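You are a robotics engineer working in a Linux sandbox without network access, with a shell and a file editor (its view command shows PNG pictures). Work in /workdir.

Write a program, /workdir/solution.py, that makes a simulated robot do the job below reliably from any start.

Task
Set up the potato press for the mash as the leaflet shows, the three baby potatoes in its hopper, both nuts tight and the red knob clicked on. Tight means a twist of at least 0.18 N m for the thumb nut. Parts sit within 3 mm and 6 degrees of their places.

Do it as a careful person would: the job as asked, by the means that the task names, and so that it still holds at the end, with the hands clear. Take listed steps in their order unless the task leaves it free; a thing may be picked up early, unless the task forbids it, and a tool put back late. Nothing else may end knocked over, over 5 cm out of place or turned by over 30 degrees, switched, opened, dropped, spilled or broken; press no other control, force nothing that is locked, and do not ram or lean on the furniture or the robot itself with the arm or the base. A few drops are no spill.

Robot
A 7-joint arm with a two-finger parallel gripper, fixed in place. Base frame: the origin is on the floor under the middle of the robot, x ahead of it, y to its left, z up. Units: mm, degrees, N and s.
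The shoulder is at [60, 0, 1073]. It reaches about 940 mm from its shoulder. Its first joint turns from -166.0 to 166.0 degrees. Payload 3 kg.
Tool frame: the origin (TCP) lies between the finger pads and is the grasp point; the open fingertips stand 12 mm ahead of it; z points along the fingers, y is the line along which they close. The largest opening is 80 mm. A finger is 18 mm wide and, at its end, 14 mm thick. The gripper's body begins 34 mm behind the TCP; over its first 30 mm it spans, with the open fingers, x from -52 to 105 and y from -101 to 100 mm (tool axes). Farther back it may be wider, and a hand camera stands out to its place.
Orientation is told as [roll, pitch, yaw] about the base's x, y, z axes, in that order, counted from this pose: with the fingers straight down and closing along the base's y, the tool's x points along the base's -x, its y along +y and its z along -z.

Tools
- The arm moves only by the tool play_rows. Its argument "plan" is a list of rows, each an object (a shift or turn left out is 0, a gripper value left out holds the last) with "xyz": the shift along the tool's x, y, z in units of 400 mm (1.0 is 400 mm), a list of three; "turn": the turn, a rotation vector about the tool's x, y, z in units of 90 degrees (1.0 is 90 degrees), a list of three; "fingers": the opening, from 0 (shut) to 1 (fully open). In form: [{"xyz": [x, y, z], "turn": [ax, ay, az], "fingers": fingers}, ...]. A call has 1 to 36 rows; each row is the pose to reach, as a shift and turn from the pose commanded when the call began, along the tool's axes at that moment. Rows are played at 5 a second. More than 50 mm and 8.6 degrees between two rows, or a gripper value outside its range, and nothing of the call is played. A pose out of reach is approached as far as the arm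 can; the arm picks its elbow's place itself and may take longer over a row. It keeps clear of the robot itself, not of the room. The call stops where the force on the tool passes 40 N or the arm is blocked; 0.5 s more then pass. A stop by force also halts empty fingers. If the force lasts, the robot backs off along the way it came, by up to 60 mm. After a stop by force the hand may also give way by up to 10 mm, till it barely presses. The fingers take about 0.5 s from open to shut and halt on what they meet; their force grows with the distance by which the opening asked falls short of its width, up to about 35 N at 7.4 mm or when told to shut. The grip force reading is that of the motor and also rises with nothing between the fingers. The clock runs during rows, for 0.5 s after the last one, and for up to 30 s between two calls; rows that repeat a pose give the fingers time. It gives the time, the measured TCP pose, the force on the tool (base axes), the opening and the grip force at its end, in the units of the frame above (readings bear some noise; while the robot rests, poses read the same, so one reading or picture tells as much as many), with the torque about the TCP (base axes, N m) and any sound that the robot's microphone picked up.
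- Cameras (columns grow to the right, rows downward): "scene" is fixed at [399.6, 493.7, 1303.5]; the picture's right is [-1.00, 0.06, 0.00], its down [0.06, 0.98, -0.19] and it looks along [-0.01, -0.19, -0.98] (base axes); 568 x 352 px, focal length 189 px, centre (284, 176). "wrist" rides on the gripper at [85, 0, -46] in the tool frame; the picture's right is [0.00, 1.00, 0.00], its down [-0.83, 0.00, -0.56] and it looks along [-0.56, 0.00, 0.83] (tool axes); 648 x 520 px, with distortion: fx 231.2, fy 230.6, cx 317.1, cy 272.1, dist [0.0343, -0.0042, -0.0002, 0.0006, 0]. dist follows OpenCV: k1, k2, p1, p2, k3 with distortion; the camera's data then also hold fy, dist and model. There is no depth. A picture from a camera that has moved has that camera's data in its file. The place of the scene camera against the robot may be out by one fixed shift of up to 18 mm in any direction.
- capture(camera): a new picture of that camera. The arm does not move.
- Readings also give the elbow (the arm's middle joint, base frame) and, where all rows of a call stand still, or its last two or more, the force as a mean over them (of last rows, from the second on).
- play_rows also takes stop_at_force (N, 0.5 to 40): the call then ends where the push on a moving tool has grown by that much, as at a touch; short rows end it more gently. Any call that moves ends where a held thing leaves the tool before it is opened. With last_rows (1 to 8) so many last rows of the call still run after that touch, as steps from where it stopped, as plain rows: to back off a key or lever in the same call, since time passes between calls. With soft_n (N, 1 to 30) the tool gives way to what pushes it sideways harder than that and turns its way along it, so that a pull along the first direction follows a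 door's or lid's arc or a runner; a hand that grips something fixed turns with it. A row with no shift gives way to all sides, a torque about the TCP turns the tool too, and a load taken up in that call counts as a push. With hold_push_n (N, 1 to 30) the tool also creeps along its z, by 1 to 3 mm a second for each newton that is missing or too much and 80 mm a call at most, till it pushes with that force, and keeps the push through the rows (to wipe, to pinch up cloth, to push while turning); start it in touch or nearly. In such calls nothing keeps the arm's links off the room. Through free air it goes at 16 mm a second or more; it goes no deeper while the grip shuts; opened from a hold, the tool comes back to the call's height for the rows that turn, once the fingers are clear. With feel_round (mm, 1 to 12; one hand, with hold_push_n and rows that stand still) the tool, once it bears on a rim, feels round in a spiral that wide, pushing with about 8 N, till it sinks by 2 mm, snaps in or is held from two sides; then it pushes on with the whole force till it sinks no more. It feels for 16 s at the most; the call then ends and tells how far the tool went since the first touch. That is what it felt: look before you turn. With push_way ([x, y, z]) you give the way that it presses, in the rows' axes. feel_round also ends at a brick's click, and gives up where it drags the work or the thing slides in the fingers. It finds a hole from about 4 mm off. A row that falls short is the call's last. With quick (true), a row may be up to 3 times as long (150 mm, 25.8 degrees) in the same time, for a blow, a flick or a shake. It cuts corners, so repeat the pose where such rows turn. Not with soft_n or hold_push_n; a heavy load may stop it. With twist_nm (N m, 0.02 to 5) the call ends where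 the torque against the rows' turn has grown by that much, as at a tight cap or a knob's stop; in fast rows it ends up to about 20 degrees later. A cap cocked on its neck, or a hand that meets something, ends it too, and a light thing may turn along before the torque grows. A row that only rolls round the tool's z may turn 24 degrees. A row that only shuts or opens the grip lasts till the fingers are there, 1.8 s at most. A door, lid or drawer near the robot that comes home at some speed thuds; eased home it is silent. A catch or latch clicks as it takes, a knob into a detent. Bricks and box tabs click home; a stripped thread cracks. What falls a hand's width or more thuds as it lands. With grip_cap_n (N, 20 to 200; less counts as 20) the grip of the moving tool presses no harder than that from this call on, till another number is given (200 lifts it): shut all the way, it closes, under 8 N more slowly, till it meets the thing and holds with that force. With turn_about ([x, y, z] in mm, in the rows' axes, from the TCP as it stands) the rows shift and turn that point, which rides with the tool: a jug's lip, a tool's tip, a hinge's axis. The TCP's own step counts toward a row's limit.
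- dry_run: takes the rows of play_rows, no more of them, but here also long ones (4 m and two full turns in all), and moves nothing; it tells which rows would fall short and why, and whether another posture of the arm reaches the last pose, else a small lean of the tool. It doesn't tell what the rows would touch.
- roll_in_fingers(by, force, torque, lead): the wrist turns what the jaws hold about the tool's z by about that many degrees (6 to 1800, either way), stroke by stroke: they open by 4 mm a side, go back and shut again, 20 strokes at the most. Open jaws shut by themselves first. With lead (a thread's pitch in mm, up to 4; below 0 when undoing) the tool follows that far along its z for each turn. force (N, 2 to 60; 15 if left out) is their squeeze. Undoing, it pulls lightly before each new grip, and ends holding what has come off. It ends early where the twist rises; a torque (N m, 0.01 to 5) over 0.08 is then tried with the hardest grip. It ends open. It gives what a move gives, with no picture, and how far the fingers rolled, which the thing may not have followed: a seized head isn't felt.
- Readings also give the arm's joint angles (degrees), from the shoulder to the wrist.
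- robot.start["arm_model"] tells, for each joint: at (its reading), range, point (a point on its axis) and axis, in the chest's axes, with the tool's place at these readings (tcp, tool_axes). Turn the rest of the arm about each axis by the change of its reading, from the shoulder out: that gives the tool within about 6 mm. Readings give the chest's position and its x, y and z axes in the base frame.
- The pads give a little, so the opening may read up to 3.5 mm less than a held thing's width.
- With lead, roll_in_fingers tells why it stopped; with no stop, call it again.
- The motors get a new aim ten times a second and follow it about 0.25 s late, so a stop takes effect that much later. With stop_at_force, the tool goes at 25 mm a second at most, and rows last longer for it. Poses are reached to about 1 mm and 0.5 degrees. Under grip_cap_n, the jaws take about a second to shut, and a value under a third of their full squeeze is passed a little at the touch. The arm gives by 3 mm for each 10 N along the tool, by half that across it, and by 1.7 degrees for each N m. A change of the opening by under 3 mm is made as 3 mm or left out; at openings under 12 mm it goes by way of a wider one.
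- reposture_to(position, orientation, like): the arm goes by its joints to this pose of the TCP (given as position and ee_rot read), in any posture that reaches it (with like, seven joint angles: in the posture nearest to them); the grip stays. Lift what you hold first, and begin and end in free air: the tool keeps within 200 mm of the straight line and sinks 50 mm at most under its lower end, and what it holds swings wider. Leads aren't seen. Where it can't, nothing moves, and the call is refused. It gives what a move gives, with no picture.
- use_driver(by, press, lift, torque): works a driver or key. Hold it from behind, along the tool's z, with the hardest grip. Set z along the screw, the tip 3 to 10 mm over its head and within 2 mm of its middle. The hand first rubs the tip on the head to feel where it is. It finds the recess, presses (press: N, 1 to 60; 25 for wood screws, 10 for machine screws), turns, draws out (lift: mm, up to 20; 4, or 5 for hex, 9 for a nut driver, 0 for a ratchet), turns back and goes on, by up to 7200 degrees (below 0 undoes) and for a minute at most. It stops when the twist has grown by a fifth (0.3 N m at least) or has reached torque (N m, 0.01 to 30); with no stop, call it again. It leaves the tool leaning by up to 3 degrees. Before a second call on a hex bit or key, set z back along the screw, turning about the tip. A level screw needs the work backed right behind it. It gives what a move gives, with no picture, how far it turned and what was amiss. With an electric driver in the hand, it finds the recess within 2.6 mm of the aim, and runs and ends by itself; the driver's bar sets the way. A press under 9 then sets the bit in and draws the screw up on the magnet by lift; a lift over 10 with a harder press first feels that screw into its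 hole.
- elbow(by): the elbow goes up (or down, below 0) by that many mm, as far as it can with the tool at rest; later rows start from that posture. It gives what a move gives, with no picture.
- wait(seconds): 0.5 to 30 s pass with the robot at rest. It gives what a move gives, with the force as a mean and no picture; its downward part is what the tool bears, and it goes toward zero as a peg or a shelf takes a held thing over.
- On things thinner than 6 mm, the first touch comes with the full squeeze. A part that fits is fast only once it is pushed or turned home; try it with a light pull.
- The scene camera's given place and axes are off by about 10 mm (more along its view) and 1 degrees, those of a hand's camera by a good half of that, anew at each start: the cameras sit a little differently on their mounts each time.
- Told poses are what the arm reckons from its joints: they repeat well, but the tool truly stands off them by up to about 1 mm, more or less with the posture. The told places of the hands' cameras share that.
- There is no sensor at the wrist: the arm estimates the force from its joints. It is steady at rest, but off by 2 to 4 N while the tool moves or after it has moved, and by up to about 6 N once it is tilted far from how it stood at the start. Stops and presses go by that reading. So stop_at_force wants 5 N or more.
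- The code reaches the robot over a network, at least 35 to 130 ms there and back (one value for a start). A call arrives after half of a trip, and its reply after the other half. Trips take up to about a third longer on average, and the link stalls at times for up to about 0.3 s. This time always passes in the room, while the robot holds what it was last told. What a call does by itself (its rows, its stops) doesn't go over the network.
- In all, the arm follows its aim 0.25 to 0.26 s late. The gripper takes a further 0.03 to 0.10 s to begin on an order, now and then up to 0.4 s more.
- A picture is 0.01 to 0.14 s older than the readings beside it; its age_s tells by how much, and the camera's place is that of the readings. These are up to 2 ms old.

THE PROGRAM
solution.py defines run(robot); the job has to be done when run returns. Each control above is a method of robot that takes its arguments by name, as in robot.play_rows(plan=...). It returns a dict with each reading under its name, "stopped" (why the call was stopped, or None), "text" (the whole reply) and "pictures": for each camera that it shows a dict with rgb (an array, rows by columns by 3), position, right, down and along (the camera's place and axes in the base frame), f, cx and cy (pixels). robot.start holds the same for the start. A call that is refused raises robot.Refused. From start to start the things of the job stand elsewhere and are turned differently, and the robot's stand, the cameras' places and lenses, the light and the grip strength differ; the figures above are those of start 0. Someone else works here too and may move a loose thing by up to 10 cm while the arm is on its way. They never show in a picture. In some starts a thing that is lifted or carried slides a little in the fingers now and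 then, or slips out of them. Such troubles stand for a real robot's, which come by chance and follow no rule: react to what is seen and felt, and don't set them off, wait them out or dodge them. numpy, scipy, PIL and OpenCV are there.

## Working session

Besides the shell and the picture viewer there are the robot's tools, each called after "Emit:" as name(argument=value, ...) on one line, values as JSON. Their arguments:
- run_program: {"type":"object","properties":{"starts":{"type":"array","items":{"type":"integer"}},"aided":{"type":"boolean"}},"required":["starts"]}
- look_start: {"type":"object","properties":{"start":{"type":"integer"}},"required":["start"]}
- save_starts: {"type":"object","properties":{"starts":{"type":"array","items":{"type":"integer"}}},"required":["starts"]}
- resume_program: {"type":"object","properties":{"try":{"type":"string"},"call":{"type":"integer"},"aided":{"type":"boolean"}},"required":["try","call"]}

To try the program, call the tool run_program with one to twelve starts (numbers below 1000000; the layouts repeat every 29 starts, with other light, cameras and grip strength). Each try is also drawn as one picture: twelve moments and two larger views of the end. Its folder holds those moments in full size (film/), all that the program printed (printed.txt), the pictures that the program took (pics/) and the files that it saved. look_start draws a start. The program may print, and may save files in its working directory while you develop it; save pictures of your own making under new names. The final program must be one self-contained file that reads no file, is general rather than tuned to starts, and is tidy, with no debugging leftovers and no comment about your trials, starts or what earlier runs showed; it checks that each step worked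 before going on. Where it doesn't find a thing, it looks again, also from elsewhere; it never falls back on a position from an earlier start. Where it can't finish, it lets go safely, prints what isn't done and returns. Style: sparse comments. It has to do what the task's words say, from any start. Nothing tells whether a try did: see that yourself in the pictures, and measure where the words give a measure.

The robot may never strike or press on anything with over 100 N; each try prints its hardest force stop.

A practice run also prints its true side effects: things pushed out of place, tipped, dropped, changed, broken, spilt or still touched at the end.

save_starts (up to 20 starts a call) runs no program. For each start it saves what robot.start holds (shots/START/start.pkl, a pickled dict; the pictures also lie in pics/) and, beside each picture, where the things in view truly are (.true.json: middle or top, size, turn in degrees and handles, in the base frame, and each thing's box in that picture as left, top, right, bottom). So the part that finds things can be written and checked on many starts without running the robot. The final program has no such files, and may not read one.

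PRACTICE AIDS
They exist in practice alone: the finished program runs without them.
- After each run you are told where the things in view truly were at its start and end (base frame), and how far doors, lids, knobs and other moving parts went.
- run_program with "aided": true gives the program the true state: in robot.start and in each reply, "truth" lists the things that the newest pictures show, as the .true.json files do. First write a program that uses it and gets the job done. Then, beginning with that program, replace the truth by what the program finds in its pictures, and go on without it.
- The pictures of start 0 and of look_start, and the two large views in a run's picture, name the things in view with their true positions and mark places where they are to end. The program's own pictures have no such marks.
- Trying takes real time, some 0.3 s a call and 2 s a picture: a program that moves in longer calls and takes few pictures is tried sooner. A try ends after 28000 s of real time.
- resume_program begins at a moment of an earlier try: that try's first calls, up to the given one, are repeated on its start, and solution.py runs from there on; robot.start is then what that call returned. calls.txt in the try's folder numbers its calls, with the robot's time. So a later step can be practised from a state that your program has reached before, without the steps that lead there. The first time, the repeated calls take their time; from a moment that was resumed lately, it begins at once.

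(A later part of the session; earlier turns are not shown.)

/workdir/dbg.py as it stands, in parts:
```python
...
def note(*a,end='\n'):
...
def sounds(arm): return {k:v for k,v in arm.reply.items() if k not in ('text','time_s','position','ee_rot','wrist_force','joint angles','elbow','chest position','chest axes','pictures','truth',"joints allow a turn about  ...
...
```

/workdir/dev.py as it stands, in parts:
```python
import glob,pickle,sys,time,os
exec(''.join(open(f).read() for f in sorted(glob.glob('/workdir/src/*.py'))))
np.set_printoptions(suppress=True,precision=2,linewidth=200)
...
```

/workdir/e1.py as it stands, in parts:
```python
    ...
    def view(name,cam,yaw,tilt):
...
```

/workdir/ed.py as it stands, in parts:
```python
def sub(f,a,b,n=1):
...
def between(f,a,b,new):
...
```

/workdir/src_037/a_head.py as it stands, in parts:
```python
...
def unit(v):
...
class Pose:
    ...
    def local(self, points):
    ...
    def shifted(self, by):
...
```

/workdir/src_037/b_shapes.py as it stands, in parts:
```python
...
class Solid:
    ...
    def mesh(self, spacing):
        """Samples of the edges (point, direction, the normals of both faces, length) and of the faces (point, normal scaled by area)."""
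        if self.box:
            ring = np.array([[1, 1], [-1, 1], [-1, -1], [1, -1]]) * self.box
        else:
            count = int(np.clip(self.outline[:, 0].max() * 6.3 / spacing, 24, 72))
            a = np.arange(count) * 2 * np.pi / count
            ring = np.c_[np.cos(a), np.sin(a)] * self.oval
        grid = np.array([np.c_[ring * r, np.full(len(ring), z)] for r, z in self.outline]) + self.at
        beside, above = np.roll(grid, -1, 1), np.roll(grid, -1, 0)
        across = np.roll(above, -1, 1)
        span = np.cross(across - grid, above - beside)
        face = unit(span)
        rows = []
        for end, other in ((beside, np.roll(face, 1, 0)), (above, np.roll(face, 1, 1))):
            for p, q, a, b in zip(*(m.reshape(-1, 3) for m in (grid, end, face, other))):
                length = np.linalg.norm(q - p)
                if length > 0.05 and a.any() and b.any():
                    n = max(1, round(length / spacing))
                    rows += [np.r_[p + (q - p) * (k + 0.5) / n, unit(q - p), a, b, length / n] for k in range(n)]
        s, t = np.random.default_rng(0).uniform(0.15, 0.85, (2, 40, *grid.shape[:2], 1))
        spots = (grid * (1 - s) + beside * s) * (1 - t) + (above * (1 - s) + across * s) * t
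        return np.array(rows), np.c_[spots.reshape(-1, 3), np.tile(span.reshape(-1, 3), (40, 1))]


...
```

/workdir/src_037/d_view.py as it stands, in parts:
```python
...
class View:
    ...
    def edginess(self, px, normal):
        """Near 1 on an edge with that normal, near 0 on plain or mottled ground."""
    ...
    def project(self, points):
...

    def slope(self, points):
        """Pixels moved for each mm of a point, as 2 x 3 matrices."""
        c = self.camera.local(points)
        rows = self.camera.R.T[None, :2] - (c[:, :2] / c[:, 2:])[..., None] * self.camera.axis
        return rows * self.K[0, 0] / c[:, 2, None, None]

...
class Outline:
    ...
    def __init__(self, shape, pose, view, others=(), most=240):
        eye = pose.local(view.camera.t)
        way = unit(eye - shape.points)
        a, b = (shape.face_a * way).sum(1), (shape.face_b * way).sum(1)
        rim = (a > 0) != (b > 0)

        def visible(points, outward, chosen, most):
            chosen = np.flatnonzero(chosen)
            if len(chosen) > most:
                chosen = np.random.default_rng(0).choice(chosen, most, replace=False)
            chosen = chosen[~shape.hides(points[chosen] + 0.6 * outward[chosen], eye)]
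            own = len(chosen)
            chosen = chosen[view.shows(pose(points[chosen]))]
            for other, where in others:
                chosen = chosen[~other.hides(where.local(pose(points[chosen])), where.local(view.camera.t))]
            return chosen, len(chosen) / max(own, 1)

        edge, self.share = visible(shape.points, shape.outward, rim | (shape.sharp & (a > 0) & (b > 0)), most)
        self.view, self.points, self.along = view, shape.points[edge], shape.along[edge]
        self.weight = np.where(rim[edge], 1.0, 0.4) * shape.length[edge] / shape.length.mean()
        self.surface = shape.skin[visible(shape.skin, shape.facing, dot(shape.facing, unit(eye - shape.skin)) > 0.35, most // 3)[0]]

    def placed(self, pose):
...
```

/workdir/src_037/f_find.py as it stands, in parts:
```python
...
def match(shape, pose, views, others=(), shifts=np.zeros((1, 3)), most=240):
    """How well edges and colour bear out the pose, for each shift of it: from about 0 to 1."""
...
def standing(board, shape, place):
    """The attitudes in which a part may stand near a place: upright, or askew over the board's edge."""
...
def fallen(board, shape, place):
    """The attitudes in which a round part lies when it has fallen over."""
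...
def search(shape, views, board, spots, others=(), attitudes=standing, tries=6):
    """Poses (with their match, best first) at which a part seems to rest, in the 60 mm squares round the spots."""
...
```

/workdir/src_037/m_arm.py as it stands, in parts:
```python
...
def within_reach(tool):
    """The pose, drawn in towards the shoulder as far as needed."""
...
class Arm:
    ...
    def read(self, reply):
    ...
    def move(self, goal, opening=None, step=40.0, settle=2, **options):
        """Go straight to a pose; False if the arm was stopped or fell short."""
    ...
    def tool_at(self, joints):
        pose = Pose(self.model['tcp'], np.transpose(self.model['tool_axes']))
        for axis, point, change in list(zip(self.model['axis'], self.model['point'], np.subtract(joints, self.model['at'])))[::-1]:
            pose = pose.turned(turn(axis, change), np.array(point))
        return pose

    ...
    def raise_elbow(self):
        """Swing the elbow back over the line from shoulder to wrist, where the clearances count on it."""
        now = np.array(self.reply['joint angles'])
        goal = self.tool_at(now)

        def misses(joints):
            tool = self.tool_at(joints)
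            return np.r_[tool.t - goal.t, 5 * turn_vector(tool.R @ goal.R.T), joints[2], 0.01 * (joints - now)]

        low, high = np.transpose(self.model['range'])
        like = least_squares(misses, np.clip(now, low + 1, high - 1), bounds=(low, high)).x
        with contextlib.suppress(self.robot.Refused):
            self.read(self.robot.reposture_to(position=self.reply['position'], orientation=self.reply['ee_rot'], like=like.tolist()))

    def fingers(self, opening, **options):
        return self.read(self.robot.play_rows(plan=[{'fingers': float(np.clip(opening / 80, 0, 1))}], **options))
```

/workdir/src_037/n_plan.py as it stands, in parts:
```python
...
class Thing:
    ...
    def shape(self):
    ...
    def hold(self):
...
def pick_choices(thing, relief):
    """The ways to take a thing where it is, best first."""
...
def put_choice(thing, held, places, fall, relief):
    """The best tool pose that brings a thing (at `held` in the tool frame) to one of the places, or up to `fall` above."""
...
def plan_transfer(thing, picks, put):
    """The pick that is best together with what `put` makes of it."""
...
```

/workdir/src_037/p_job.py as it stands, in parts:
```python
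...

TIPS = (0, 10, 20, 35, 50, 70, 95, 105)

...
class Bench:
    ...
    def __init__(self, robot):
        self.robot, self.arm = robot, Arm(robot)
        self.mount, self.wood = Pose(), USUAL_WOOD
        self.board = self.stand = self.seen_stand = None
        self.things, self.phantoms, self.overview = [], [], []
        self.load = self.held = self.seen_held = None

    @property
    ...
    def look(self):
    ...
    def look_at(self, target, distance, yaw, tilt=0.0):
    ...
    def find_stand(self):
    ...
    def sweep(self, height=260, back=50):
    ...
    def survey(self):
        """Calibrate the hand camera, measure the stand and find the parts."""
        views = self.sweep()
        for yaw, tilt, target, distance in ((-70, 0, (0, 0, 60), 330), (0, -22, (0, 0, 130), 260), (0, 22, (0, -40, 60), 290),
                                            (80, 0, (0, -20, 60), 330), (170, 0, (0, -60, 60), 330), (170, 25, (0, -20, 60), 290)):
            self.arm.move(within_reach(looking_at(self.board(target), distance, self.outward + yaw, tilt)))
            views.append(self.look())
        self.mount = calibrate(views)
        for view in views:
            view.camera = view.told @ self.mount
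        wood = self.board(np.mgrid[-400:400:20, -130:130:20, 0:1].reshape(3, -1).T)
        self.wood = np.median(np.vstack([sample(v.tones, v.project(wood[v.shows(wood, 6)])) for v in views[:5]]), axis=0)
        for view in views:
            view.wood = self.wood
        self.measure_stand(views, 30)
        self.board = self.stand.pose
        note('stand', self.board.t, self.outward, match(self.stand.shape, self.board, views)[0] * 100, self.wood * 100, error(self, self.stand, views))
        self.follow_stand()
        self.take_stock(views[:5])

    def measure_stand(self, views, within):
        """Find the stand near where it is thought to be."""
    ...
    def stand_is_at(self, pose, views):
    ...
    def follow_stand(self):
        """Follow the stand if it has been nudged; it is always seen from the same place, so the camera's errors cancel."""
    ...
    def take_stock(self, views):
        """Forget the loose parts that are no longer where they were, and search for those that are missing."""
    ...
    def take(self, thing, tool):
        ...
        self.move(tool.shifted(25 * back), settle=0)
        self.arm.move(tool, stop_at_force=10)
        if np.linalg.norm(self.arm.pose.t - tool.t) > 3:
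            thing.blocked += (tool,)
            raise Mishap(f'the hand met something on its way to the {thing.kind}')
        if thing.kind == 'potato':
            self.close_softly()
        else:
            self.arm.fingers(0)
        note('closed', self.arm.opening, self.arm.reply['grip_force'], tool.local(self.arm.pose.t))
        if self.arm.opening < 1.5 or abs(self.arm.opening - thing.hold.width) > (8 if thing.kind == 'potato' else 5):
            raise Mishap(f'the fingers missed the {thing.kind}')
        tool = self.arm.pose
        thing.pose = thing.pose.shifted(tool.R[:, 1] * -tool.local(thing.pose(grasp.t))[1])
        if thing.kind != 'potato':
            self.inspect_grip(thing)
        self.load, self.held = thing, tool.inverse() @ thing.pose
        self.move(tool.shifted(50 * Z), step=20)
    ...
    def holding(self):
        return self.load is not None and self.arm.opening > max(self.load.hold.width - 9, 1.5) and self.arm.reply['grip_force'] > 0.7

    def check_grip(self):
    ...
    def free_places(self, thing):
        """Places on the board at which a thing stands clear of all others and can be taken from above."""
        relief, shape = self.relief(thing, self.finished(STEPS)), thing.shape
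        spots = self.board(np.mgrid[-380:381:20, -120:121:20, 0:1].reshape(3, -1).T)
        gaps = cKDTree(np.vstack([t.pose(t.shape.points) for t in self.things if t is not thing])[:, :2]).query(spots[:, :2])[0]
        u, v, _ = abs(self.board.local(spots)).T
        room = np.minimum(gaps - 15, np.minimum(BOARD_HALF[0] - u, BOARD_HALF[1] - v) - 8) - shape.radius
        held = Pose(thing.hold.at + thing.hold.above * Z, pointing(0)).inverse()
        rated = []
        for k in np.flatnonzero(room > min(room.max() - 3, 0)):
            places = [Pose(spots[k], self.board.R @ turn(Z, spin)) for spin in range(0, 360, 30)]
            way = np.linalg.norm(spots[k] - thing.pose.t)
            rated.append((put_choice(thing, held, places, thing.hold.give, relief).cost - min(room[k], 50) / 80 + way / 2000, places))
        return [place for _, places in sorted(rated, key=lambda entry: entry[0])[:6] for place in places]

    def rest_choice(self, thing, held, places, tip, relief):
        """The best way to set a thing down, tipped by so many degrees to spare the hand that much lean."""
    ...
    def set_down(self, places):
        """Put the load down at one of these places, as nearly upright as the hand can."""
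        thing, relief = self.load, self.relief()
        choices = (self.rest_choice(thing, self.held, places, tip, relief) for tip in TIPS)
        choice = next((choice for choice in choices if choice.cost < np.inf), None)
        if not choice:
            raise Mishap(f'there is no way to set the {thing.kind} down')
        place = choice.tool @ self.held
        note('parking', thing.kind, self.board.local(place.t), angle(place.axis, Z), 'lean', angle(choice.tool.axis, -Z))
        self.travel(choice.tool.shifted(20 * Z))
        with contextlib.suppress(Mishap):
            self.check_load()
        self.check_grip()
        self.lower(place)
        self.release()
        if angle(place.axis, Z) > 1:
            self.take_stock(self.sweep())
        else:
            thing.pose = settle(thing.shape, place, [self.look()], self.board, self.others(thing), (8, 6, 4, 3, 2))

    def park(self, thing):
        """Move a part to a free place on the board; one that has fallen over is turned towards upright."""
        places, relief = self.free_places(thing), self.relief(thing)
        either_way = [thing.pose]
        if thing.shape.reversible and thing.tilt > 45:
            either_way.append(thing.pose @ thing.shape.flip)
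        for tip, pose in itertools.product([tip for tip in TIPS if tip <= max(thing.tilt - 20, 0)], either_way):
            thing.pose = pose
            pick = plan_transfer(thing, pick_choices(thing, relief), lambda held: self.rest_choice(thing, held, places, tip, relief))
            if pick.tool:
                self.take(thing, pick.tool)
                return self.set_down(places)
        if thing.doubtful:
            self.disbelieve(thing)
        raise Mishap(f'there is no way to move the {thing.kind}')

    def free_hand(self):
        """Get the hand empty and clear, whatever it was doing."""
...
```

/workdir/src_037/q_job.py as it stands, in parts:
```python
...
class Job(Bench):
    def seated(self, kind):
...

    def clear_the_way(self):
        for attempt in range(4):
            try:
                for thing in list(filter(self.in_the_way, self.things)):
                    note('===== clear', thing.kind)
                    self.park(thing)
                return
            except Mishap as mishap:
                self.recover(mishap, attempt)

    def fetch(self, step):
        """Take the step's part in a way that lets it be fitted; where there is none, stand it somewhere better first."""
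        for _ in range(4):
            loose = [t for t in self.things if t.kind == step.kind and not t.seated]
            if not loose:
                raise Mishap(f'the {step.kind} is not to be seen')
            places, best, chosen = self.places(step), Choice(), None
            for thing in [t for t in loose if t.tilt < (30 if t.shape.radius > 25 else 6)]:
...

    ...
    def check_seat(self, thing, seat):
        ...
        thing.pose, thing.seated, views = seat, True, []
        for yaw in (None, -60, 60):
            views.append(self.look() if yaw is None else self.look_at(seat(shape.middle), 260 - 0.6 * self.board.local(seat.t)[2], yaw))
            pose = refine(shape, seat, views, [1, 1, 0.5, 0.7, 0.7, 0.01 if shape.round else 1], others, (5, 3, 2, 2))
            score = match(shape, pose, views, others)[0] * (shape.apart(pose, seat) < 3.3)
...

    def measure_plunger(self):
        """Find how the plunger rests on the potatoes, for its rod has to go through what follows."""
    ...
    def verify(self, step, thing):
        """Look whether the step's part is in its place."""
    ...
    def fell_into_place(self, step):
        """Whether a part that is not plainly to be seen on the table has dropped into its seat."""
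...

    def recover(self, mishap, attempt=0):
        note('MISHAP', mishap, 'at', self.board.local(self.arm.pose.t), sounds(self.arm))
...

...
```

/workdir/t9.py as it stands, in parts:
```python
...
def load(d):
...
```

```bash
cd /workdir && cat src/e_calib.py src/f_find.py src/n_plan.py; cat ed.py lg.sh show.sh
```

```text
def calibrate(views):
    """The hand camera's true pose against its told one, from features matched between views."""
    sift = cv2.SIFT_create(2000, contrastThreshold=0.015, enable_precise_upscale=True)
    found = []
    for view in views:
        grey = cv2.createCLAHE(2.0, (6, 6)).apply(cv2.cvtColor(view.rgb, cv2.COLOR_RGB2GRAY))
        keys, looks = sift.detectAndCompute(grey, None)
        rays = view.rays([k.pt for k in keys])
        free = view.shows(view.camera.t + 300 * rays, margin=8)
        found.append((rays[free] @ view.camera.R, np.sqrt(looks / looks.sum(1, keepdims=True))[free]))
    pairs = []
    for (i, (rays_i, looks_i)), (j, (rays_j, looks_j)) in itertools.combinations(enumerate(found), 2):
        gap = np.sqrt(np.maximum(2 - 2 * looks_i @ looks_j.T, 0))
        rows, (best, second) = np.arange(len(gap)), np.argpartition(gap, 1, axis=1)[:, :2].T
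        sure = (gap[rows, best] < 0.8 * gap[rows, second]) & (gap.argmin(0)[best] == rows)
        pairs.append(np.c_[np.tile([i, j], (sure.sum(), 1)), rays_i[sure], rays_j[best[sure]]])
    pairs = np.vstack(pairs)
    i, j = pairs[:, :2].astype(int).T

    def mount(x):
        return Pose(x[:3], turn(x[3:], np.linalg.norm(x[3:])))

    def misses(x):
        cameras = [view.told @ mount(x) for view in views]
        t, R = np.array([c.t for c in cameras]), np.array([c.R for c in cameras])
        a, b = np.einsum('nij,nj->ni', R[i], pairs[:, 2:5]), np.einsum('nij,nj->ni', R[j], pairs[:, 5:])
        across_a, across_b = np.cross(t[j] - t[i], a), np.cross(t[j] - t[i], b)
        return views[0].K[0, 0] * (across_a * b).sum(1) / np.sqrt((across_a ** 2 + across_b ** 2).sum(1) + 1e-9)

    x = np.zeros(6)
    for scale in (4, 2, 1, 0.4):
        x = least_squares(lambda x: np.r_[misses(x), x / [30, 30, 30, 3, 3, 3]], x, loss='cauchy', f_scale=scale,
                          x_scale=[5, 5, 5, 1, 1, 1]).x
    return mount(x)


# ---------------------------------------------------------------- finding things

def match(shape, pose, views, others=(), shifts=np.zeros((1, 3)), most=240):
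    """How well edges and colour bear out the pose, for each shift of it: from about 0 to 1."""
    edges, colour, total = np.zeros(len(shifts)), np.zeros(len(shifts)), 0.0
    for view in views:
        if view.camera.local(pose(shape.middle))[2] < 30:
            continue
        outline = Outline(shape, pose, view, others, most)
        if len(outline.points) > 5 and len(outline.surface) > 2:
            points, _, normal, _ = outline.placed(pose)
            weight = outline.share / np.linalg.norm(pose(shape.middle) - view.camera.t)
            edges += weight * view.edginess(view.project(points + shifts[:, None]), normal) @ outline.weight / outline.weight.sum()
            colour += weight * view.likeness(view.project(pose(outline.surface) + shifts[:, None]), shape.colour).mean(1)
            total += weight
    return np.maximum(edges, 0) * colour / (total + 1e-4) ** 2


def ground(board, points):
    u, v, _ = np.moveaxis(board.local(points), -1, 0)
    return board.t[2] - BOARD_THICK * ((abs(u) > BOARD_HALF[0]) | (abs(v) > BOARD_HALF[1]))


def resting(board, shape, R, middles):
    """Origins of the shape when it is lowered onto the board or the table with its middle over these points."""
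    points = (shape.points - shape.middle) @ R.T
    points = points[points[:, 2] < points[:, 2].min() + BOARD_THICK]
    points = points[np.random.default_rng(0).permutation(len(points))[:60]]
    middles = middles * [1, 1, 0]
    lift = (ground(board, middles[:, None] + points) - points[:, 2]).max(1)
    return middles + lift[:, None] * Z - R @ shape.middle


def standing(board, shape, place):
    """The attitudes in which a part may stand near a place: upright, or askew over the board's edge."""
    if not shape.round:
        return [turn(Z, yaw) for yaw in range(0, 180, int(np.clip(500 / shape.radius, 5, 30)))]
    place, attitudes = board.local(place), [np.eye(3)]
    for k in (0, 1):
        if abs(abs(place[k]) - BOARD_HALF[k]) < shape.radius + 35:
            hinge = np.cross(Z, board.R[:, k] * np.sign(place[k]))
            attitudes += [turn(hinge, tilt) for tilt in ((12, 20) if shape.radius > 30 else (15, 30, 50))]
    return attitudes


def fallen(board, shape, place):
    """The attitudes in which a round part lies when it has fallen over."""
    if not shape.round:
        return []
    profile = np.c_[np.hypot(*shape.points[:, :2].T), shape.points[:, 2] - shape.cloud[:, 2].mean()].round(1)
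    hull = ConvexHull(np.vstack([profile, profile * [-1, 1]]))
    attitudes = []
    for ends, (out, up, _) in zip(hull.points[hull.simplices], hull.equations):
        tilt, along = np.degrees(np.arctan2(out, -up)), ends @ [up, -out]
        if along.prod() < 0 and np.ptp(along) > 6 and abs(tilt) > 175 and not shape.reversible:
            attitudes.append(turn(X, 180))
        elif along.prod() < 0 and np.ptp(along) > 6 and 30 < tilt < 175:
            attitudes += [turn(Z, yaw) @ turn(X, tilt) for yaw in range(0, 360, 15)]
    return attitudes


def nearest_views(views, place):
    return sorted(views, key=lambda view: np.linalg.norm(view.camera.t - place))[:4]


def search(shape, views, board, spots, others=(), attitudes=standing, tries=6):
    """Poses (with their match, best first) at which a part seems to rest, in the 60 mm squares round the spots."""
    step = 3 if shape.radius < 50 else 5
    square = np.mgrid[-30:30:step, -30:30:step, 0:1].reshape(3, -1).T @ board.R.T
    rough = []
    for spot in spots:
        near = nearest_views(views, spot)
        probes = spot + square + Z * min(shape.height / 2, 8)
        if np.mean([view.likeness(view.project(probes), shape.colour) for view in near], axis=0).max() < 0.45:
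            continue
        for R in attitudes(board, shape, spot):
            origins = resting(board, shape, R, spot + square)
            middle = origins.mean(0)
            score = match(shape, Pose(middle, R), near, shifts=origins - middle, most=90)
            rough.append((score.max(), Pose(origins[score.argmax()], R), near))
    found = []
    for _, pose, near in sorted(rough, key=lambda entry: -entry[0]):
        known = any(other is shape and np.linalg.norm(pose(shape.middle) - where(shape.middle)) < 15 for other, where in others)
        tried = any(np.linalg.norm(pose.t - other.t) < 9 and angle(pose.axis, other.axis) < 9 for _, other in found)
        if len(found) < tries and not known and not tried:
            pose = settle(shape, pose, near, board, others)
            found.append((match(shape, pose, near, others)[0], pose))
    return sorted(found, key=lambda entry: -entry[0])


def settle(shape, pose, views, board, others=(), reaches=(4, 3, 2, 2)):
    """Refine the pose of a part; one that stands about upright on the board or the table stands flat on it."""
    def upright():
        R = level(pose).R
        flat = Pose(resting(board, shape, R, pose(shape.middle)[None])[0], R)
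        return flat if angle(pose.axis, Z) < min(6, 250 / shape.radius) and pose.t[2] - flat.t[2] < 7 else None

    spin = 0.01 if shape.round else 20
    if not upright():
        pose = refine(shape, pose, views, [9, 9, 2, 9, 9, spin], others, reaches, frame=pose.R)
    return refine(shape, upright(), views, [9, 9, 0.2, 0.01, 0.01, spin], others, reaches) if upright() else pose


def lattice(*axes):
    return np.stack(np.meshgrid(*axes, indexing='ij'), -1).reshape(-1, len(axes))


def find_near(shape, pose, views, frame, pivot, shifts, turns, slack, others=()):
    """The best fit, with its match, among shifts and turns of a pose along and about the frame's axes."""
    coarse = [view.shrunk(3 if np.linalg.norm(pose(shape.middle) - view.camera.t) < 140 else 2) for view in views]
    rough = []
    for spin in turns:
        turned = pose.turned(turn(frame @ spin, np.linalg.norm(spin)), pose(pivot))
        score = match(shape, turned, coarse, others, shifts @ frame.T, 90)
        rough.append((score.max(), turned.shifted(frame @ shifts[score.argmax()])))
    rough.sort(key=lambda entry: -entry[0])
    fits = [refine(shape, start, views, slack, others, (7, 5, 3, 2), frame, pivot=pivot) for _, start in rough[:4]]
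    return max(((match(shape, fit, views, others)[0], fit) for fit in fits), key=lambda entry: entry[0])


def search_widely(shape, views, board, spots, others):
    """As `search`, but also for a part that has fallen over or come to lie on something."""
    found = search(shape, views, board, spots, others)
    tilts, steps = np.arange(-24, 25, 6), np.arange(-12, 13, 3)
    perched = [find_near(shape, level(pose), nearest_views(views, pose.t), np.eye(3), shape.middle,
                         lattice(steps, steps, np.arange(3, 25, 3)), lattice(tilts, tilts, [0]), [5] * 6, others)
               for _, pose in found[:3]]
    found += [(0.85 * score, pose) for score, pose in perched + search(shape, views, board, spots, others, fallen)]
    return sorted(found, key=lambda entry: -entry[0])


def green_patch(view):
    """The middle of a green area as large as the stand's plate, if the view shows one within reach."""
    grid = np.moveaxis(np.mgrid[-400:1000:8, -900:1000:8, BOARD_LEVEL + PLATE_TOP:BOARD_LEVEL + PLATE_TOP + 1], 0, -1)[:, :, 0]
    green = view.likeness(view.project(grid), 'green') * view.shows(grid.reshape(-1, 3)).reshape(grid.shape[:2])
    share = cv2.GaussianBlur(green, (0, 0), 5)
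    return grid.reshape(-1, 3)[share.argmax()] if share.max() > 0.6 else None
# ---------------------------------------------------------------- grasps and clearance

@dataclass(eq=False)
class Thing:
    kind: str
    pose: Pose
    seated: bool = False
    doubtful: bool = False
    blocked: tuple = ()

    @property
    def shape(self):
        return SHAPES[self.kind]

    @property
    def hold(self):
        return HOLDS[self.kind]

    @property
    def tilt(self):
        return angle(self.pose.axis, Z)

    @property
    def middle(self):
        return self.pose(self.shape.middle)


@dataclass
class Hold:
    """Where a part is taken, in its own frame: the TCP stands `above` that point, and up to `give` more."""
    at: tuple
    width: float
    above: float = 0.0
    give: float = 4.0
    spins: tuple = tuple(range(0, 360, 10))
    slant: float = 0.0
    play: float = 9.0


PITCHES = [0] + [sign * pitch for pitch in (5, 10, 20, 28, 35, 42, 48, 55, 65, 75, 90, 105, 120, 135, 150) for sign in (-1, 1)]
HOLDS = {
    'bowl': Hold((0, 55.9, 41), 3.5, slant=-10),
    'spacer': Hold((0, 0, 48), 20.6, give=6),
    'cradle': Hold((0, 47.8, 5), 12, 8, spins=tuple(s + e for s in range(-40, 41, 10) for e in (0, 180))),
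    'hopper': Hold((0, 45.3, 67), 2.5),
    'disc': Hold((0, 0, 19), 7, 6, 2),
    'potato': Hold((0, 0, 14.5), 33, 2.5, 5, play=10),
    'plunger': Hold((0, 0, 74), 12),
    'bar': Hold((38, 0, 6), 17.6, 8, spins=(0, 180)),
    'bush': Hold((0, 0, 15), 30, 9, 2),
    'nut': Hold((0, 0, 9), 26.4, 7, 3, play=7),
    'knob': Hold((0, 0, 8), 41.5, 7, 5, play=7),
}


@functools.lru_cache(None)
def grasps(kind):
    """Tool poses in the part's frame, at all pitches at which the hand is clear of the part itself."""
    hold, found = HOLDS[kind], []
    boxes = hand_boxes(hold.width + 2 * hold.play)
    for side, pitch in itertools.product((0, 180), PITCHES):
        tool = Pose(hold.at, turn(X, hold.slant) @ pointing(side, pitch))
        inside = abs(tool.shifted(hold.above * Z).local(SHAPES[kind].points)[:, None] - boxes[:, 0]) < boxes[:, 1] + 2
        if not inside.all(2).any():
            found += [Pose(R=turn(Z, spin)) @ tool for spin in hold.spins]
    return found


@functools.lru_cache(None)
def hand_cloud(opening):
    clouds = []
    for index, (middle, half) in enumerate(hand_boxes(opening)):
        half = half + (index >= 4) * 2
        axes = [np.linspace(-h, h, int(np.ceil(2 * h / (4.5 if index < 2 else 6.5))) + 1) for h in half]
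        grid = np.stack(np.meshgrid(*axes), -1).reshape(-1, 3)
        clouds.append(middle + grid[(grid[:, 2] == half[2]) | (abs(grid[:, 0]) == half[0])])
    return np.vstack(clouds).astype(np.float32)


class Relief:
    """Heights of all that stands on the table, on a grid in the board's frame."""
    CELL, CORNER, SIZE = 2.0, np.array([-800.0, -500.0]), np.array([800, 500])
    LINK_RADIUS = 53.0

    def __init__(self, board, things):
        self.board = board
        u, v = self.CORNER[:, None, None] + (np.indices(self.SIZE) + 0.5) * self.CELL
        height = np.where((abs(u) < BOARD_HALF[0]) & (abs(v) < BOARD_HALF[1]), 0, -BOARD_THICK)
        # Keep out of the strip behind the board, where the leaflet and the kitchenware stand.
        height = np.where((u < 20) & (v > 160), np.minimum(1.8 * (v - 160), 280), height)
        height = np.where((u >= 20) & (v > np.clip(320 - 0.35 * u, 145, 200)), np.where(v > 260, 240, 105), height)
        height = height.astype(np.float32)
        for thing in things:
            points = board.local(thing.pose(thing.shape.cloud))
            np.maximum.at(height, self.cells(points), points[:, 2])
        self.grown = [cv2.dilate(height, cv2.getStructuringElement(cv2.MORPH_ELLIPSE, (size, size))) + 1.5 for size in (3, 7, 13)]
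        ball = self.LINK_RADIUS ** 2 - ((np.indices((13, 13)) - 6) ** 2).sum(0) * (5 * self.CELL) ** 2
        coarse = ndimage.grey_dilation(ndimage.maximum_filter(height, 5)[2::5, 2::5], footprint=ball > 0, structure=np.sqrt(abs(ball)))
        self.for_links = coarse.repeat(5, 0).repeat(5, 1)

    def cells(self, points):
        return tuple(np.moveaxis(np.clip((points[..., :2] - self.CORNER) / self.CELL, 0, self.SIZE - 1).astype(int), -1, 0))

    def rise(self, postures, opening, load=np.zeros((0, 3))):
        """How far each pose has to go up to be clear: just so, with a little room and with plenty."""
        cloud = np.vstack([hand_cloud(round(opening)), load], dtype=np.float32)
        R = (self.board.R.T @ postures.R).astype(np.float32)
        points = cloud @ R.swapaxes(1, 2) + self.board.local(postures.t)[:, None].astype(np.float32)
        links = self.board.local([postures.wrist + k * postures.hinge for k in (-15, 30, 75)]
                                 + [postures.wrist + 60 * postures.hinge - k * postures.forearm for k in (50, 100, 150)])
        arm = (self.for_links[self.cells(links)] - links[..., 2]).max(0)
        cells = self.cells(points)
        return np.array([np.maximum((heights[cells] - points[..., 2]).max(1), arm + spare)
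                         for heights, spare in zip(self.grown, (0, 7, 15))])

    def fit(self, postures, opening):
        """How far each pose has to go up, and a cost for how cramped it is then."""
        rise = np.maximum(self.rise(postures, opening), 0)
        return rise[0], [1.0, 0.5] @ np.minimum((rise[1:] - rise[0]) / 8, 1)


@dataclass
class Choice:
    cost: float = np.inf
    tool: Pose = None


def pick_choices(thing, relief):
    """The ways to take a thing where it is, best first."""
    hold = thing.hold
    tools = [(thing.pose @ tool).shifted(hold.above * Z) for tool in grasps(thing.kind)]
    tools = [tool for tool, fine in zip(tools, Postures(tools).fine) if fine]
    if not tools:
        return []
    postures = Postures(tools)
    rises, cramp = relief.fit(postures, hold.width + 2 * hold.play)
    cost = postures.strain + 0.05 * rises + cramp
    for blocked in thing.blocked:
        cost += 3 * (dot(postures.R[:, :, 1], blocked.R[:, 1]) ** 2 > 0.9)
    give = hold.give + 4 * (thing.tilt > 80)
    return [Choice(cost[k], tools[k].shifted(Z * rises[k])) for k in cost.argsort() if rises[k] <= give]


def put_choice(thing, held, places, fall, relief):
    """The best tool pose that brings a thing (at `held` in the tool frame) to one of the places, or up to `fall` above."""
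    tools = [place @ held.inverse() for place in places]
    rises, cramp = relief.fit(Postures(tools), thing.hold.width + 8)
    tools = [tool.shifted(Z * rise) for tool, rise in zip(tools, rises)]
    postures = Postures(tools)
    cost = np.where((rises <= fall) & postures.fine, postures.strain + rises / 50 + cramp, np.inf)
    return Choice(cost.min(), tools[cost.argmin()])


def plan_transfer(thing, picks, put):
    """The pick that is best together with what `put` makes of it."""
    best = Choice()
    for pick in picks:
        if pick.cost >= best.cost:
            break
        cost = pick.cost + put(pick.tool.inverse() @ thing.pose).cost
        if cost < best.cost:
            best = Choice(cost, pick.tool)
    return best


def spun(shape, pose, step=10):
    """The poses that look the same as this one."""
    return [pose @ Pose(R=turn(Z, spin)) for spin in range(0, 360, step if shape.round else 180)]


def overlap(a, b):
    """The share of one thing that lies within another."""
    gaps = cKDTree(b.pose(b.shape.cloud)).query(a.pose(a.shape.cloud), distance_upper_bound=4)[0]
    return np.isfinite(gaps).mean()
def sub(f,a,b,n=1):
    f='/workdir/src/'+f; s=open(f).read(); assert s.count(a)>=1,(f,a); open(f,'w').write(s.replace(a,b) if n==0 else s.replace(a,b,n))
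def between(f,a,b,new):
    f='/workdir/src/'+f; s=open(f).read(); i=s.index(a); j=s.index(b,i) if b else len(s); open(f,'w').write(s[:i]+new+s[j:])
#!/bin/bash
# short digest of a batch
for d in runs/$1_*; do echo "## $d $(tail -1 $d/calls.txt | cut -c1-50) $(cut -c1-200 $d/printed.txt | tail -2)"; grep -E "MISHAP|SLID|false alarm|parking|clear|gone" $d/log.txt | grep -v "sank and bears" | sed -e "s/{'stopped': .*//" -e 's/  */ /g' | cut -c1-${2:-110} | head -${3:-12}; done
#!/bin/bash
# show.sh RUN PATTERN N
grep -v -E "\] elbow|found" runs/$1/log.txt | sed -e "s/{'stopped': .*//" -e 's/  */ /g' -e "s/; the commanded pose is now the measured one//g" | grep -m1 -A$3 -E "$2" | cut -c1-${4:-150}
```

```bash
cd /workdir && ls runs | tail -20; cat x7.py; ./show.sh 035_start159 "===== spacer" 30 220; ls runs/037*; cat runs/037*/log.txt | cut -c1-400 | head -30; cat runs/037*/printed.txt | cut -c1-600 | head
```

```text
032_start139
032_start140
032_start141
032_start142
033_start139
034_start136
035_start121
035_start135
035_start139
035_start151
035_start152
035_start153
035_start154
035_start155
035_start156
035_start157
035_start158
035_start159
036_start159
037_start159
def run(robot):
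    print({k:v for k,v in robot.start.items() if k in ('time_s','position','ee_rot','stopped','stops so far','opening','grip_force','wrist_force','joint angles')})
    r=robot.wait(seconds=0.5); print(r.get('stops so far'), r['opening'], r['grip_force'])
[19] ===== spacer t 112.6
[20] follow 35 [-0. -0.1 -0. ] -1.4 ERR [ 0.9 -0.3 -0.8] t0
[20] pick [ 101. -111.8 27.8] lean 0.0 cost 2.2
[21] relook 65 [-0.3 -0.8 0.2] ERR [ 0.8 -0.1 -0.6] t0
[21] closed 21.0 44.2 [-0.1 -0.5 -0.5]
[22] gripped 64 ERR [ 0.8 0.3 -0.6] t0
[22] MISHAP the spacer has slipped out at [ 75.7 -0. 235.1] 
[27] gone spacer
[27] ===== spacer t 149.5
[28] follow 34 [-0.2 0.4 -0. ] -2.3 ERR [ 0.6 -0.7 -0.8] t0
[28] pick [ 94.8 110. 27.9] lean 0.0 cost 2.2
[29] relook 75 [-0.2 -0.6 0. ] ERR [ 1.2 0.6 -0.6] t0
[29] closed 20.4 44.2 [-0.5 0.6 -0.4]
[30] gripped 54 ERR [ 1.4 -0.9 -0.6] t1
[31] in hand 45 [31] 51 [31] 54 [31] [ 0.3 -0.1 0.2] [ 0.3 0.3 -0. ] 20.4 [31] ERR [-0. -2. 0.6] t1
[31] down 0.2 
[32] in hand 41 [32] 50 [32] 40 [32] [0. 0.2 0.1] [-0.2 -0.1 -0. ] 20.4 [32] ERR [-0.1 -2.1 0.1] t1
[33] seat 53 [ 0.2 -0.9 -0. ] 0.0 true [ 1.2 -0.6 -0.4] t0
[33] ===== spacer t 208.1
[34] follow 35 [ 0. 0.2 -0. ] -1.4 ERR [ 0.6 -0.4 -0.8] t0
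[34] MISHAP there is no way to move the spacer at [ -0.1 -60.4 258.2] 
[39] gone spacer
[39] ===== spacer t 231.6
[40] follow 34 [ 0.1 0.2 -0. ] -1.2 ERR [ 0.6 -0.4 -0.8] t0
[40] MISHAP there is no way to move the spacer at [ 0. -61.5 258.1] 
[45] gone spacer
[45] ===== spacer t 289.1
[46] seat 0 [-0.2 0.7 0. ] 0.1 true [153. 0.3 -0.4] t0
[47] seat 2 [-0.1 0.6 0. ] 0.1 true [153. 0.3 -0.4] t0
[48] seat 0 [-0.2 0.5 0. ] 0.1 true [153. 0.3 -0.4] t0
[48] seat at best 7 [10.2 5.7 20.3] 11.7
calls.txt
film
film.png
printed.txt
solution.py
{'stopped': 'stopped in row 1: the force on the tool passed its limit at 40 N (the readings are from after the stop); the commanded pose is now the measured one', 'time_s': 125.2, 'position': [414.9, 272.1, 841.1], 'ee_rot': [0.1, -0.1, 79.7], 'wrist_force': [1.9, -1.0, 0.5], 'opening': 21.0, 'grip_force': 44.2, 'joint angles': [52.2, 10.1, -13.6, 147.5, 6.4, 22.8, -46.9], 'stops so far': '1, the hardest at 40 N'}
1, the hardest at 40 N 21.0 0.8cat: 'runs/037*/log.txt': No such file or directory
```

```bash
cd /workdir && for d in runs/02[5-9]_* runs/03*; do [ -f $d/log.txt ] && grep -A8 -E "MISHAP the [a-z]+ (has moved|is not there)" $d/log.txt | grep -E "MISHAP|found" | sed -e "s/{'stopped': .*//" -e 's/  */ /g' | cut -c1-110 | sed "s|^|$(basename $d) |"; done | head -70
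```

```text
025_start62 [63] MISHAP the bar has moved 
025_start62 [68] found bar 77 [293.1 -60.2 5.8] 0.0 ERR [0.5 0.9 0.6] t0
028_start63 [35] MISHAP the cradle has moved 
028_start63 [42] MISHAP the cradle is not held as planned 
028_start63 [48] MISHAP the cradle has moved 
029_start101 [13] MISHAP the bowl is not there at [-353.6 4.6 104.8] 
029_start101 [18] found bowl 70 [-320.7 86.6 23.4] 0.0 ERR [-0.2 -0. -1.5] t0
029_start108 [41] MISHAP the hopper is not there at [-189.9 67.8 131.6] 
029_start108 [46] found hopper 54 [-240.2 53.4 37.1] 0.0 ERR [-0.2 0.6 -0. ] t0
029_start115 [40] MISHAP the disc is not there at [-360.1 -80.2 90.7] 
029_start115 [45] found disc 71 [-318.4 -23.8 12.6] 0.0 ERR [-0.2 0.8 -0.9] t0
029_start87 [13] MISHAP the bush is not there at [ 89. 111.9 88.3] 
029_start87 [18] found bush 69 [ 1. 112.3 9.4] 0.0 ERR [-0.6 0.8 -1. ] t0
032_start135 [29] MISHAP the cradle is not there at [197.7 30.8 80.2] 
032_start135 [34] found cradle 74 [231.2 49.3 4.8] 0.0 ERR [-0.8 0.4 -0.6] t0
032_start136 [40] MISHAP the disc is not there at [-380.6 -99.8 90.3] 
032_start136 [45] found disc 70 [-339.8 -38.7 12.6] 0.0 ERR [ 0.6 -1.4 -1.4] t0
032_start138 [40] MISHAP the disc is not there at [-394.1 -97.4 89.6] 
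032_start138 [45] found disc 61 [-323.8 -65.5 12.5] 0.0 ERR [-1.2 -0. -0.5] t0
032_start141 [13] MISHAP the nut is not there at [ 88.6 103.9 79.9] 
032_start141 [18] found nut 59 [117.8 112.5 6.9] 0.0 ERR [0.9 1.7 1.1] t0
032_start142 [29] MISHAP the cradle is not there at [214.4 27.5 79.4] 
032_start142 [34] found cradle 77 [240.5 39.4 4.8] 0.0 ERR [-0. -1.5 -0.4] t0
035_start159 [56] MISHAP the spacer is not there at [-461.3 -148.7 75.5] 
035_start159 [61] found spacer 34 [-112.4 152.6 5.4] 86.6 ERR [ 26.4 -241.7 36. ] t0
035_start159 [62] MISHAP there is no way to move the spacer at [ 0.2 -60.8 258.9] 
035_start159 [78] MISHAP the spacer is not there at [-461.3 -149.6 75.7] 
035_start159 [83] found spacer 37 [-112.2 153.3 4.4] 86.7 ERR [ 25.7 -242.1 36.9] t0
035_start159 [84] MISHAP there is no way to move the spacer at [ 0.1 -63. 256.5] 
```

View /workdir/start0/pics/000_scene.png

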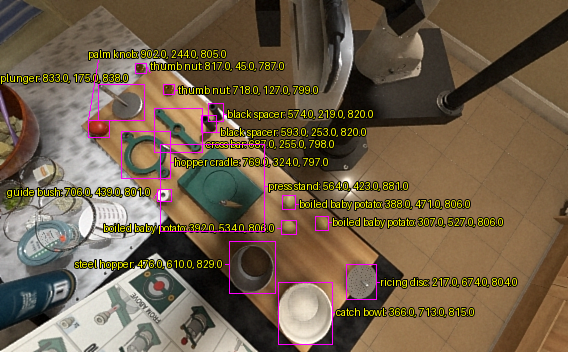

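```bash
cd /workdir && cat > t34.py <<'EOF'
from ed import *
sub('m_arm.py', """        return self.read(self.robot.play_rows(plan=[{'fingers': float(np.clip(opening / 80, 0, 1))}], **options))
""", """        return self.read(self.robot.play_rows(plan=[{'fingers': float(np.clip(opening / 80, 0, 1))}]))

    def shut(self):
        \"\"\"Grip with the full force; a stop by force halts the fingers, so they are then told again.\"\"\"
        for _ in range(3):
            if self.fingers(0):
                return
""")
sub('m_arm.py', "def fingers(self, opening, **options):", "def fingers(self, opening):")
sub('p_job.py', "            self.arm.fingers(0)\n", "            self.arm.shut()\n")
sub('q_job.py', "        self.arm.fingers(0)\n", "        self.arm.shut()\n")
between('q_job.py', "    def clear_the_way", "    def fetch", '''    def clear_the_way(self):
        for attempt in range(4):
            with self.noting():
                self.recover(attempt)
                for thing in list(filter(self.in_the_way, self.things)):
                    note('===== clear', thing.kind)
                    self.park(thing)
                return

''')
between('q_job.py', "    def recover", None, '''    @contextlib.contextmanager
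    def noting(self):
        """Note a mishap for the next attempt to put right."""
        try:
            yield
        except Mishap as mishap:
            note('MISHAP', mishap, 'at', self.board.local(self.arm.pose.t), sounds(self.arm))
            self.mishap = mishap

    def recover(self, attempt):
        """After a mishap, empty the hand and look over the table again, from a new place each time."""
        if self.mishap:
            self.free_hand()
            views = self.sweep(*((290, 90), (260, 50), (230, 10))[attempt % 3])
            if not self.stand_is_at(self.stand.pose, views[1:4]):
                self.measure_stand(views[1:4], 105)
            self.take_stock(views)
            self.mishap = None

    def carry_out(self, step):
        fit = {'nut': self.fit_nut, 'knob': self.fit_knob}.get(step.kind, self.insert)
        for attempt in range(8):
            note('=====', step.kind, 't', self.arm.reply['time_s'])
            with self.noting():
                self.recover(attempt)
                if not self.fell_into_place(step):
                    if step.kind in ('spacer', 'cradle', 'hopper', 'bar', 'nut'):
                        self.follow_stand()
                    if step.kind == 'knob' or (step.kind in ON_ROD and attempt):
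                        self.measure_plunger()
                    self.fetch(step)
                    thing = self.load
                    fit(step)
                    self.verify(step, thing)
                return
            # A fastener that has taken hold cannot be fetched again.
            if step.kind in FASTENERS and len(self.seated(step.kind)) == step.number:
                break
        raise self.mishap


def run(robot):
    job, left = Job(robot), list(STEPS)
    try:
        job.find_stand()
        job.survey()
        job.clear_the_way()
        while left:
            job.carry_out(left[0])
            left.pop(0)
    except (Mishap, robot.Refused) as trouble:
        print(f'Stopped, as {trouble}. Not done:', ', '.join(step.kind for step in left))
        job.free_hand()
    job.arm.move(within_reach(job.arm.pose.shifted(60 * Z)))
''')
sub('p_job.py', "        self.load = self.held = self.seen_held = None\n", "        self.load = self.held = self.seen_held = self.mishap = None\n")
sub('p_job.py', """            with contextlib.suppress(Mishap):
                return self.set_down(self.free_places(self.load))""", """            with contextlib.suppress(Mishap, self.robot.Refused):
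                return self.set_down(self.free_places(self.load))""")
EOF
python3 t34.py
cat > final.py <<'EOF'
"""Build the final file: src minus debug calls; report unused names."""
import ast, glob, re, sys
src = ''
for f in sorted(glob.glob('/workdir/src/*.py')):
    src += open(f).read().rstrip('\n') + '\n\n\n'
lines = [l for l in src.split('\n') if not re.match(r"\s*(if self\.arm\.reply\.get\('heard'\): )?note\(", l)]
out = '\n'.join(lines).rstrip('\n') + '\n'
out = re.sub(r'\n{4,}', '\n\n\n', out)
tree = ast.parse(out)
assert not re.search(r'\b(note|error|truly|sounds)\(', out)
open('/workdir/solution.py', 'w').write(out)
loads = {n.id for n in ast.walk(tree) if isinstance(n, ast.Name) and isinstance(n.ctx, ast.Load)} | {n.attr for n in ast.walk(tree) if isinstance(n, ast.Attribute) and isinstance(n.ctx, ast.Load)}
for n in ast.walk(tree):
    if isinstance(n, (ast.FunctionDef, ast.ClassDef)) and n.name not in loads and not n.name.startswith('__') and n.name != 'run': print('unused def', n.name)
    if isinstance(n, (ast.Import, ast.ImportFrom)):
        for a in n.names:
            if (a.asname or a.name) not in loads: print('unused import', a.name)
    if isinstance(n, ast.Attribute) and isinstance(n.ctx, ast.Store) and n.attr not in loads: print('unused attr', n.attr)
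    if isinstance(n, ast.FunctionDef):
        used = {m.id for m in ast.walk(n) if isinstance(m, ast.Name) and isinstance(m.ctx, ast.Load)}
        stored = {m.id for m in ast.walk(n) if isinstance(m, ast.Name) and isinstance(m.ctx, ast.Store)} | {a.arg for a in n.args.args}
        for s in stored - used - {'_', 'self'}: print('unused local', n.name, s)
for n in tree.body:
    if isinstance(n, ast.Assign):
        for m in ast.walk(n):
            if isinstance(m, ast.Name) and isinstance(m.ctx, ast.Store) and m.id not in loads: print('unused global', m.id)
for k, l in enumerate(out.split('\n')):
    if len(l) > 130: print('long', k + 1, len(l), l.strip()[:60])
print(len(out.split('\n')), 'lines')
EOF
python3 final.py
```

```text
unused local fallen board
unused local fallen place
unused def on_level
unused global _
long 106 137 """Samples of the edges (point, direction, the normals of bo
long 388 132 self.surface = shape.skin[visible(shape.skin, shape.facing, 
long 494 131 edges += weight * view.edginess(view.project(points + shifts
long 713 131 for axis, point, change in list(zip(self.model['axis'], self
long 734 133 self.read(self.robot.reposture_to(position=self.reply['posit
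long 843 135 coarse = ndimage.grey_dilation(ndimage.maximum_filter(height
long 1039 131 (80, 0, (0, -20, 60), 330), (170, 0, (0, -60, 60), 330), (17
long 1211 133 return self.load is not None and self.arm.opening > max(self
long 1239 134 rated.append((put_choice(thing, held, places, thing.hold.giv
long 1275 133 pick = plan_transfer(thing, pick_choices(thing, relief), lam
long 1397 136 views.append(self.look() if yaw is None else self.look_at(se
1596 lines
```

```bash
cd /workdir && cat > t35.py <<'EOF'
from ed import *
between('d_view.py', "    def on_level", "    def slope", "")
sub('f_find.py', "def fallen(board, shape, place):", "def fallen(shape):")
sub('f_find.py', "others=(), attitudes=standing, tries=6):", "others=(), attitudes=None, tries=6):")
sub('f_find.py', "for R in attitudes(board, shape, spot):", "for R in standing(board, shape, spot) if attitudes is None else attitudes:")
sub('f_find.py', "search(shape, views, board, spots, others, fallen)]", "search(shape, views, board, spots, others, fallen(shape))]")
sub('b_shapes.py', '"""Samples of the edges (point, direction, the normals of both faces, length) and of the faces (point, normal scaled by area)."""',
    '"""Samples of the edges (point, direction, both faces\' normals, length) and faces (point, normal times area)."""')
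sub('d_view.py', """        self.surface = shape.skin[visible(shape.skin, shape.facing, dot(shape.facing, unit(eye - shape.skin)) > 0.35, most // 3)[0]]
""", """        facing_eye = dot(shape.facing, unit(eye - shape.skin)) > 0.35
        self.surface = shape.skin[visible(shape.skin, shape.facing, facing_eye, most // 3)[0]]
""")
sub('f_find.py', """            edges += weight * view.edginess(view.project(points + shifts[:, None]), normal) @ outline.weight / outline.weight.sum()
""", """            edginess = view.edginess(view.project(points + shifts[:, None]), normal)
            edges += weight * edginess @ outline.weight / outline.weight.sum()
""")
sub('m_arm.py', """        for axis, point, change in list(zip(self.model['axis'], self.model['point'], np.subtract(joints, self.model['at'])))[::-1]:
""", """        changes = np.subtract(joints, self.model['at'])
        for axis, point, change in reversed(list(zip(self.model['axis'], self.model['point'], changes))):
""")
sub('m_arm.py', "bounds=(low, high)).x\n", "bounds=(low, high)).x.tolist()\n")
sub('m_arm.py', "like=like.tolist()))", "like=like))")
sub('n_plan.py', """        coarse = ndimage.grey_dilation(ndimage.maximum_filter(height, 5)[2::5, 2::5], footprint=ball > 0, structure=np.sqrt(abs(ball)))
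        self.for_links = coarse.repeat(5, 0).repeat(5, 1)
""", """        coarse = ndimage.maximum_filter(height, 5)[2::5, 2::5]
        self.for_links = ndimage.grey_dilation(coarse, footprint=ball > 0, structure=np.sqrt(abs(ball))).repeat(5, 0).repeat(5, 1)
""")
sub('p_job.py', """        for yaw, tilt, target, distance in ((-70, 0, (0, 0, 60), 330), (0, -22, (0, 0, 130), 260), (0, 22, (0, -40, 60), 290),
                                            (80, 0, (0, -20, 60), 330), (170, 0, (0, -60, 60), 330), (170, 25, (0, -20, 60), 290)):
""", """        for yaw, tilt, target, distance in SURVEY_VIEWS:
""")
sub('p_job.py', "TIPS = (0,", """SURVEY_VIEWS = ((-70, 0, (0, 0, 60), 330), (0, -22, (0, 0, 130), 260), (0, 22, (0, -40, 60), 290),
                (80, 0, (0, -20, 60), 330), (170, 0, (0, -60, 60), 330), (170, 25, (0, -20, 60), 290))
TIPS = (0,""")
sub('p_job.py', "        return self.load is not None and self.arm.opening > max(self.load.hold.width - 9, 1.5) and self.arm.reply['grip_force'] > 0.7\n",
 "        return (self.load is not None and self.arm.opening > max(self.load.hold.width - 9, 1.5)\n                and self.arm.reply['grip_force'] > 0.7)\n")
sub('p_job.py', """            way = np.linalg.norm(spots[k] - thing.pose.t)
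            rated.append((put_choice(thing, held, places, thing.hold.give, relief).cost - min(room[k], 50) / 80 + way / 2000, places))
""", """            cost = put_choice(thing, held, places, thing.hold.give, relief).cost
            rated.append((cost - min(room[k], 50) / 80 + np.linalg.norm(spots[k] - thing.pose.t) / 2000, places))
""")
sub('p_job.py', """            pick = plan_transfer(thing, pick_choices(thing, relief), lambda held: self.rest_choice(thing, held, places, tip, relief))
""", """            picks = pick_choices(thing, relief)
            pick = plan_transfer(thing, picks, lambda held: self.rest_choice(thing, held, places, tip, relief))
""")
sub('q_job.py', """        for yaw in (None, -60, 60):
            views.append(self.look() if yaw is None else self.look_at(seat(shape.middle), 260 - 0.6 * self.board.local(seat.t)[2], yaw))
""", """        distance = 260 - 0.6 * self.board.local(seat.t)[2]
        for yaw in (None, -60, 60):
            views.append(self.look() if yaw is None else self.look_at(seat(shape.middle), distance, yaw))
""")
EOF
python3 t35.py && python3 final.py && python3 -c "import solution; print('ok')" && grep -n -E "start|trial|run " solution.py | grep -E '#|"""'
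```

```text
unused global _
1599 lines
ok
668:    """Poses from start to goal, eased at both ends, turning the way that the last joint allows."""
```

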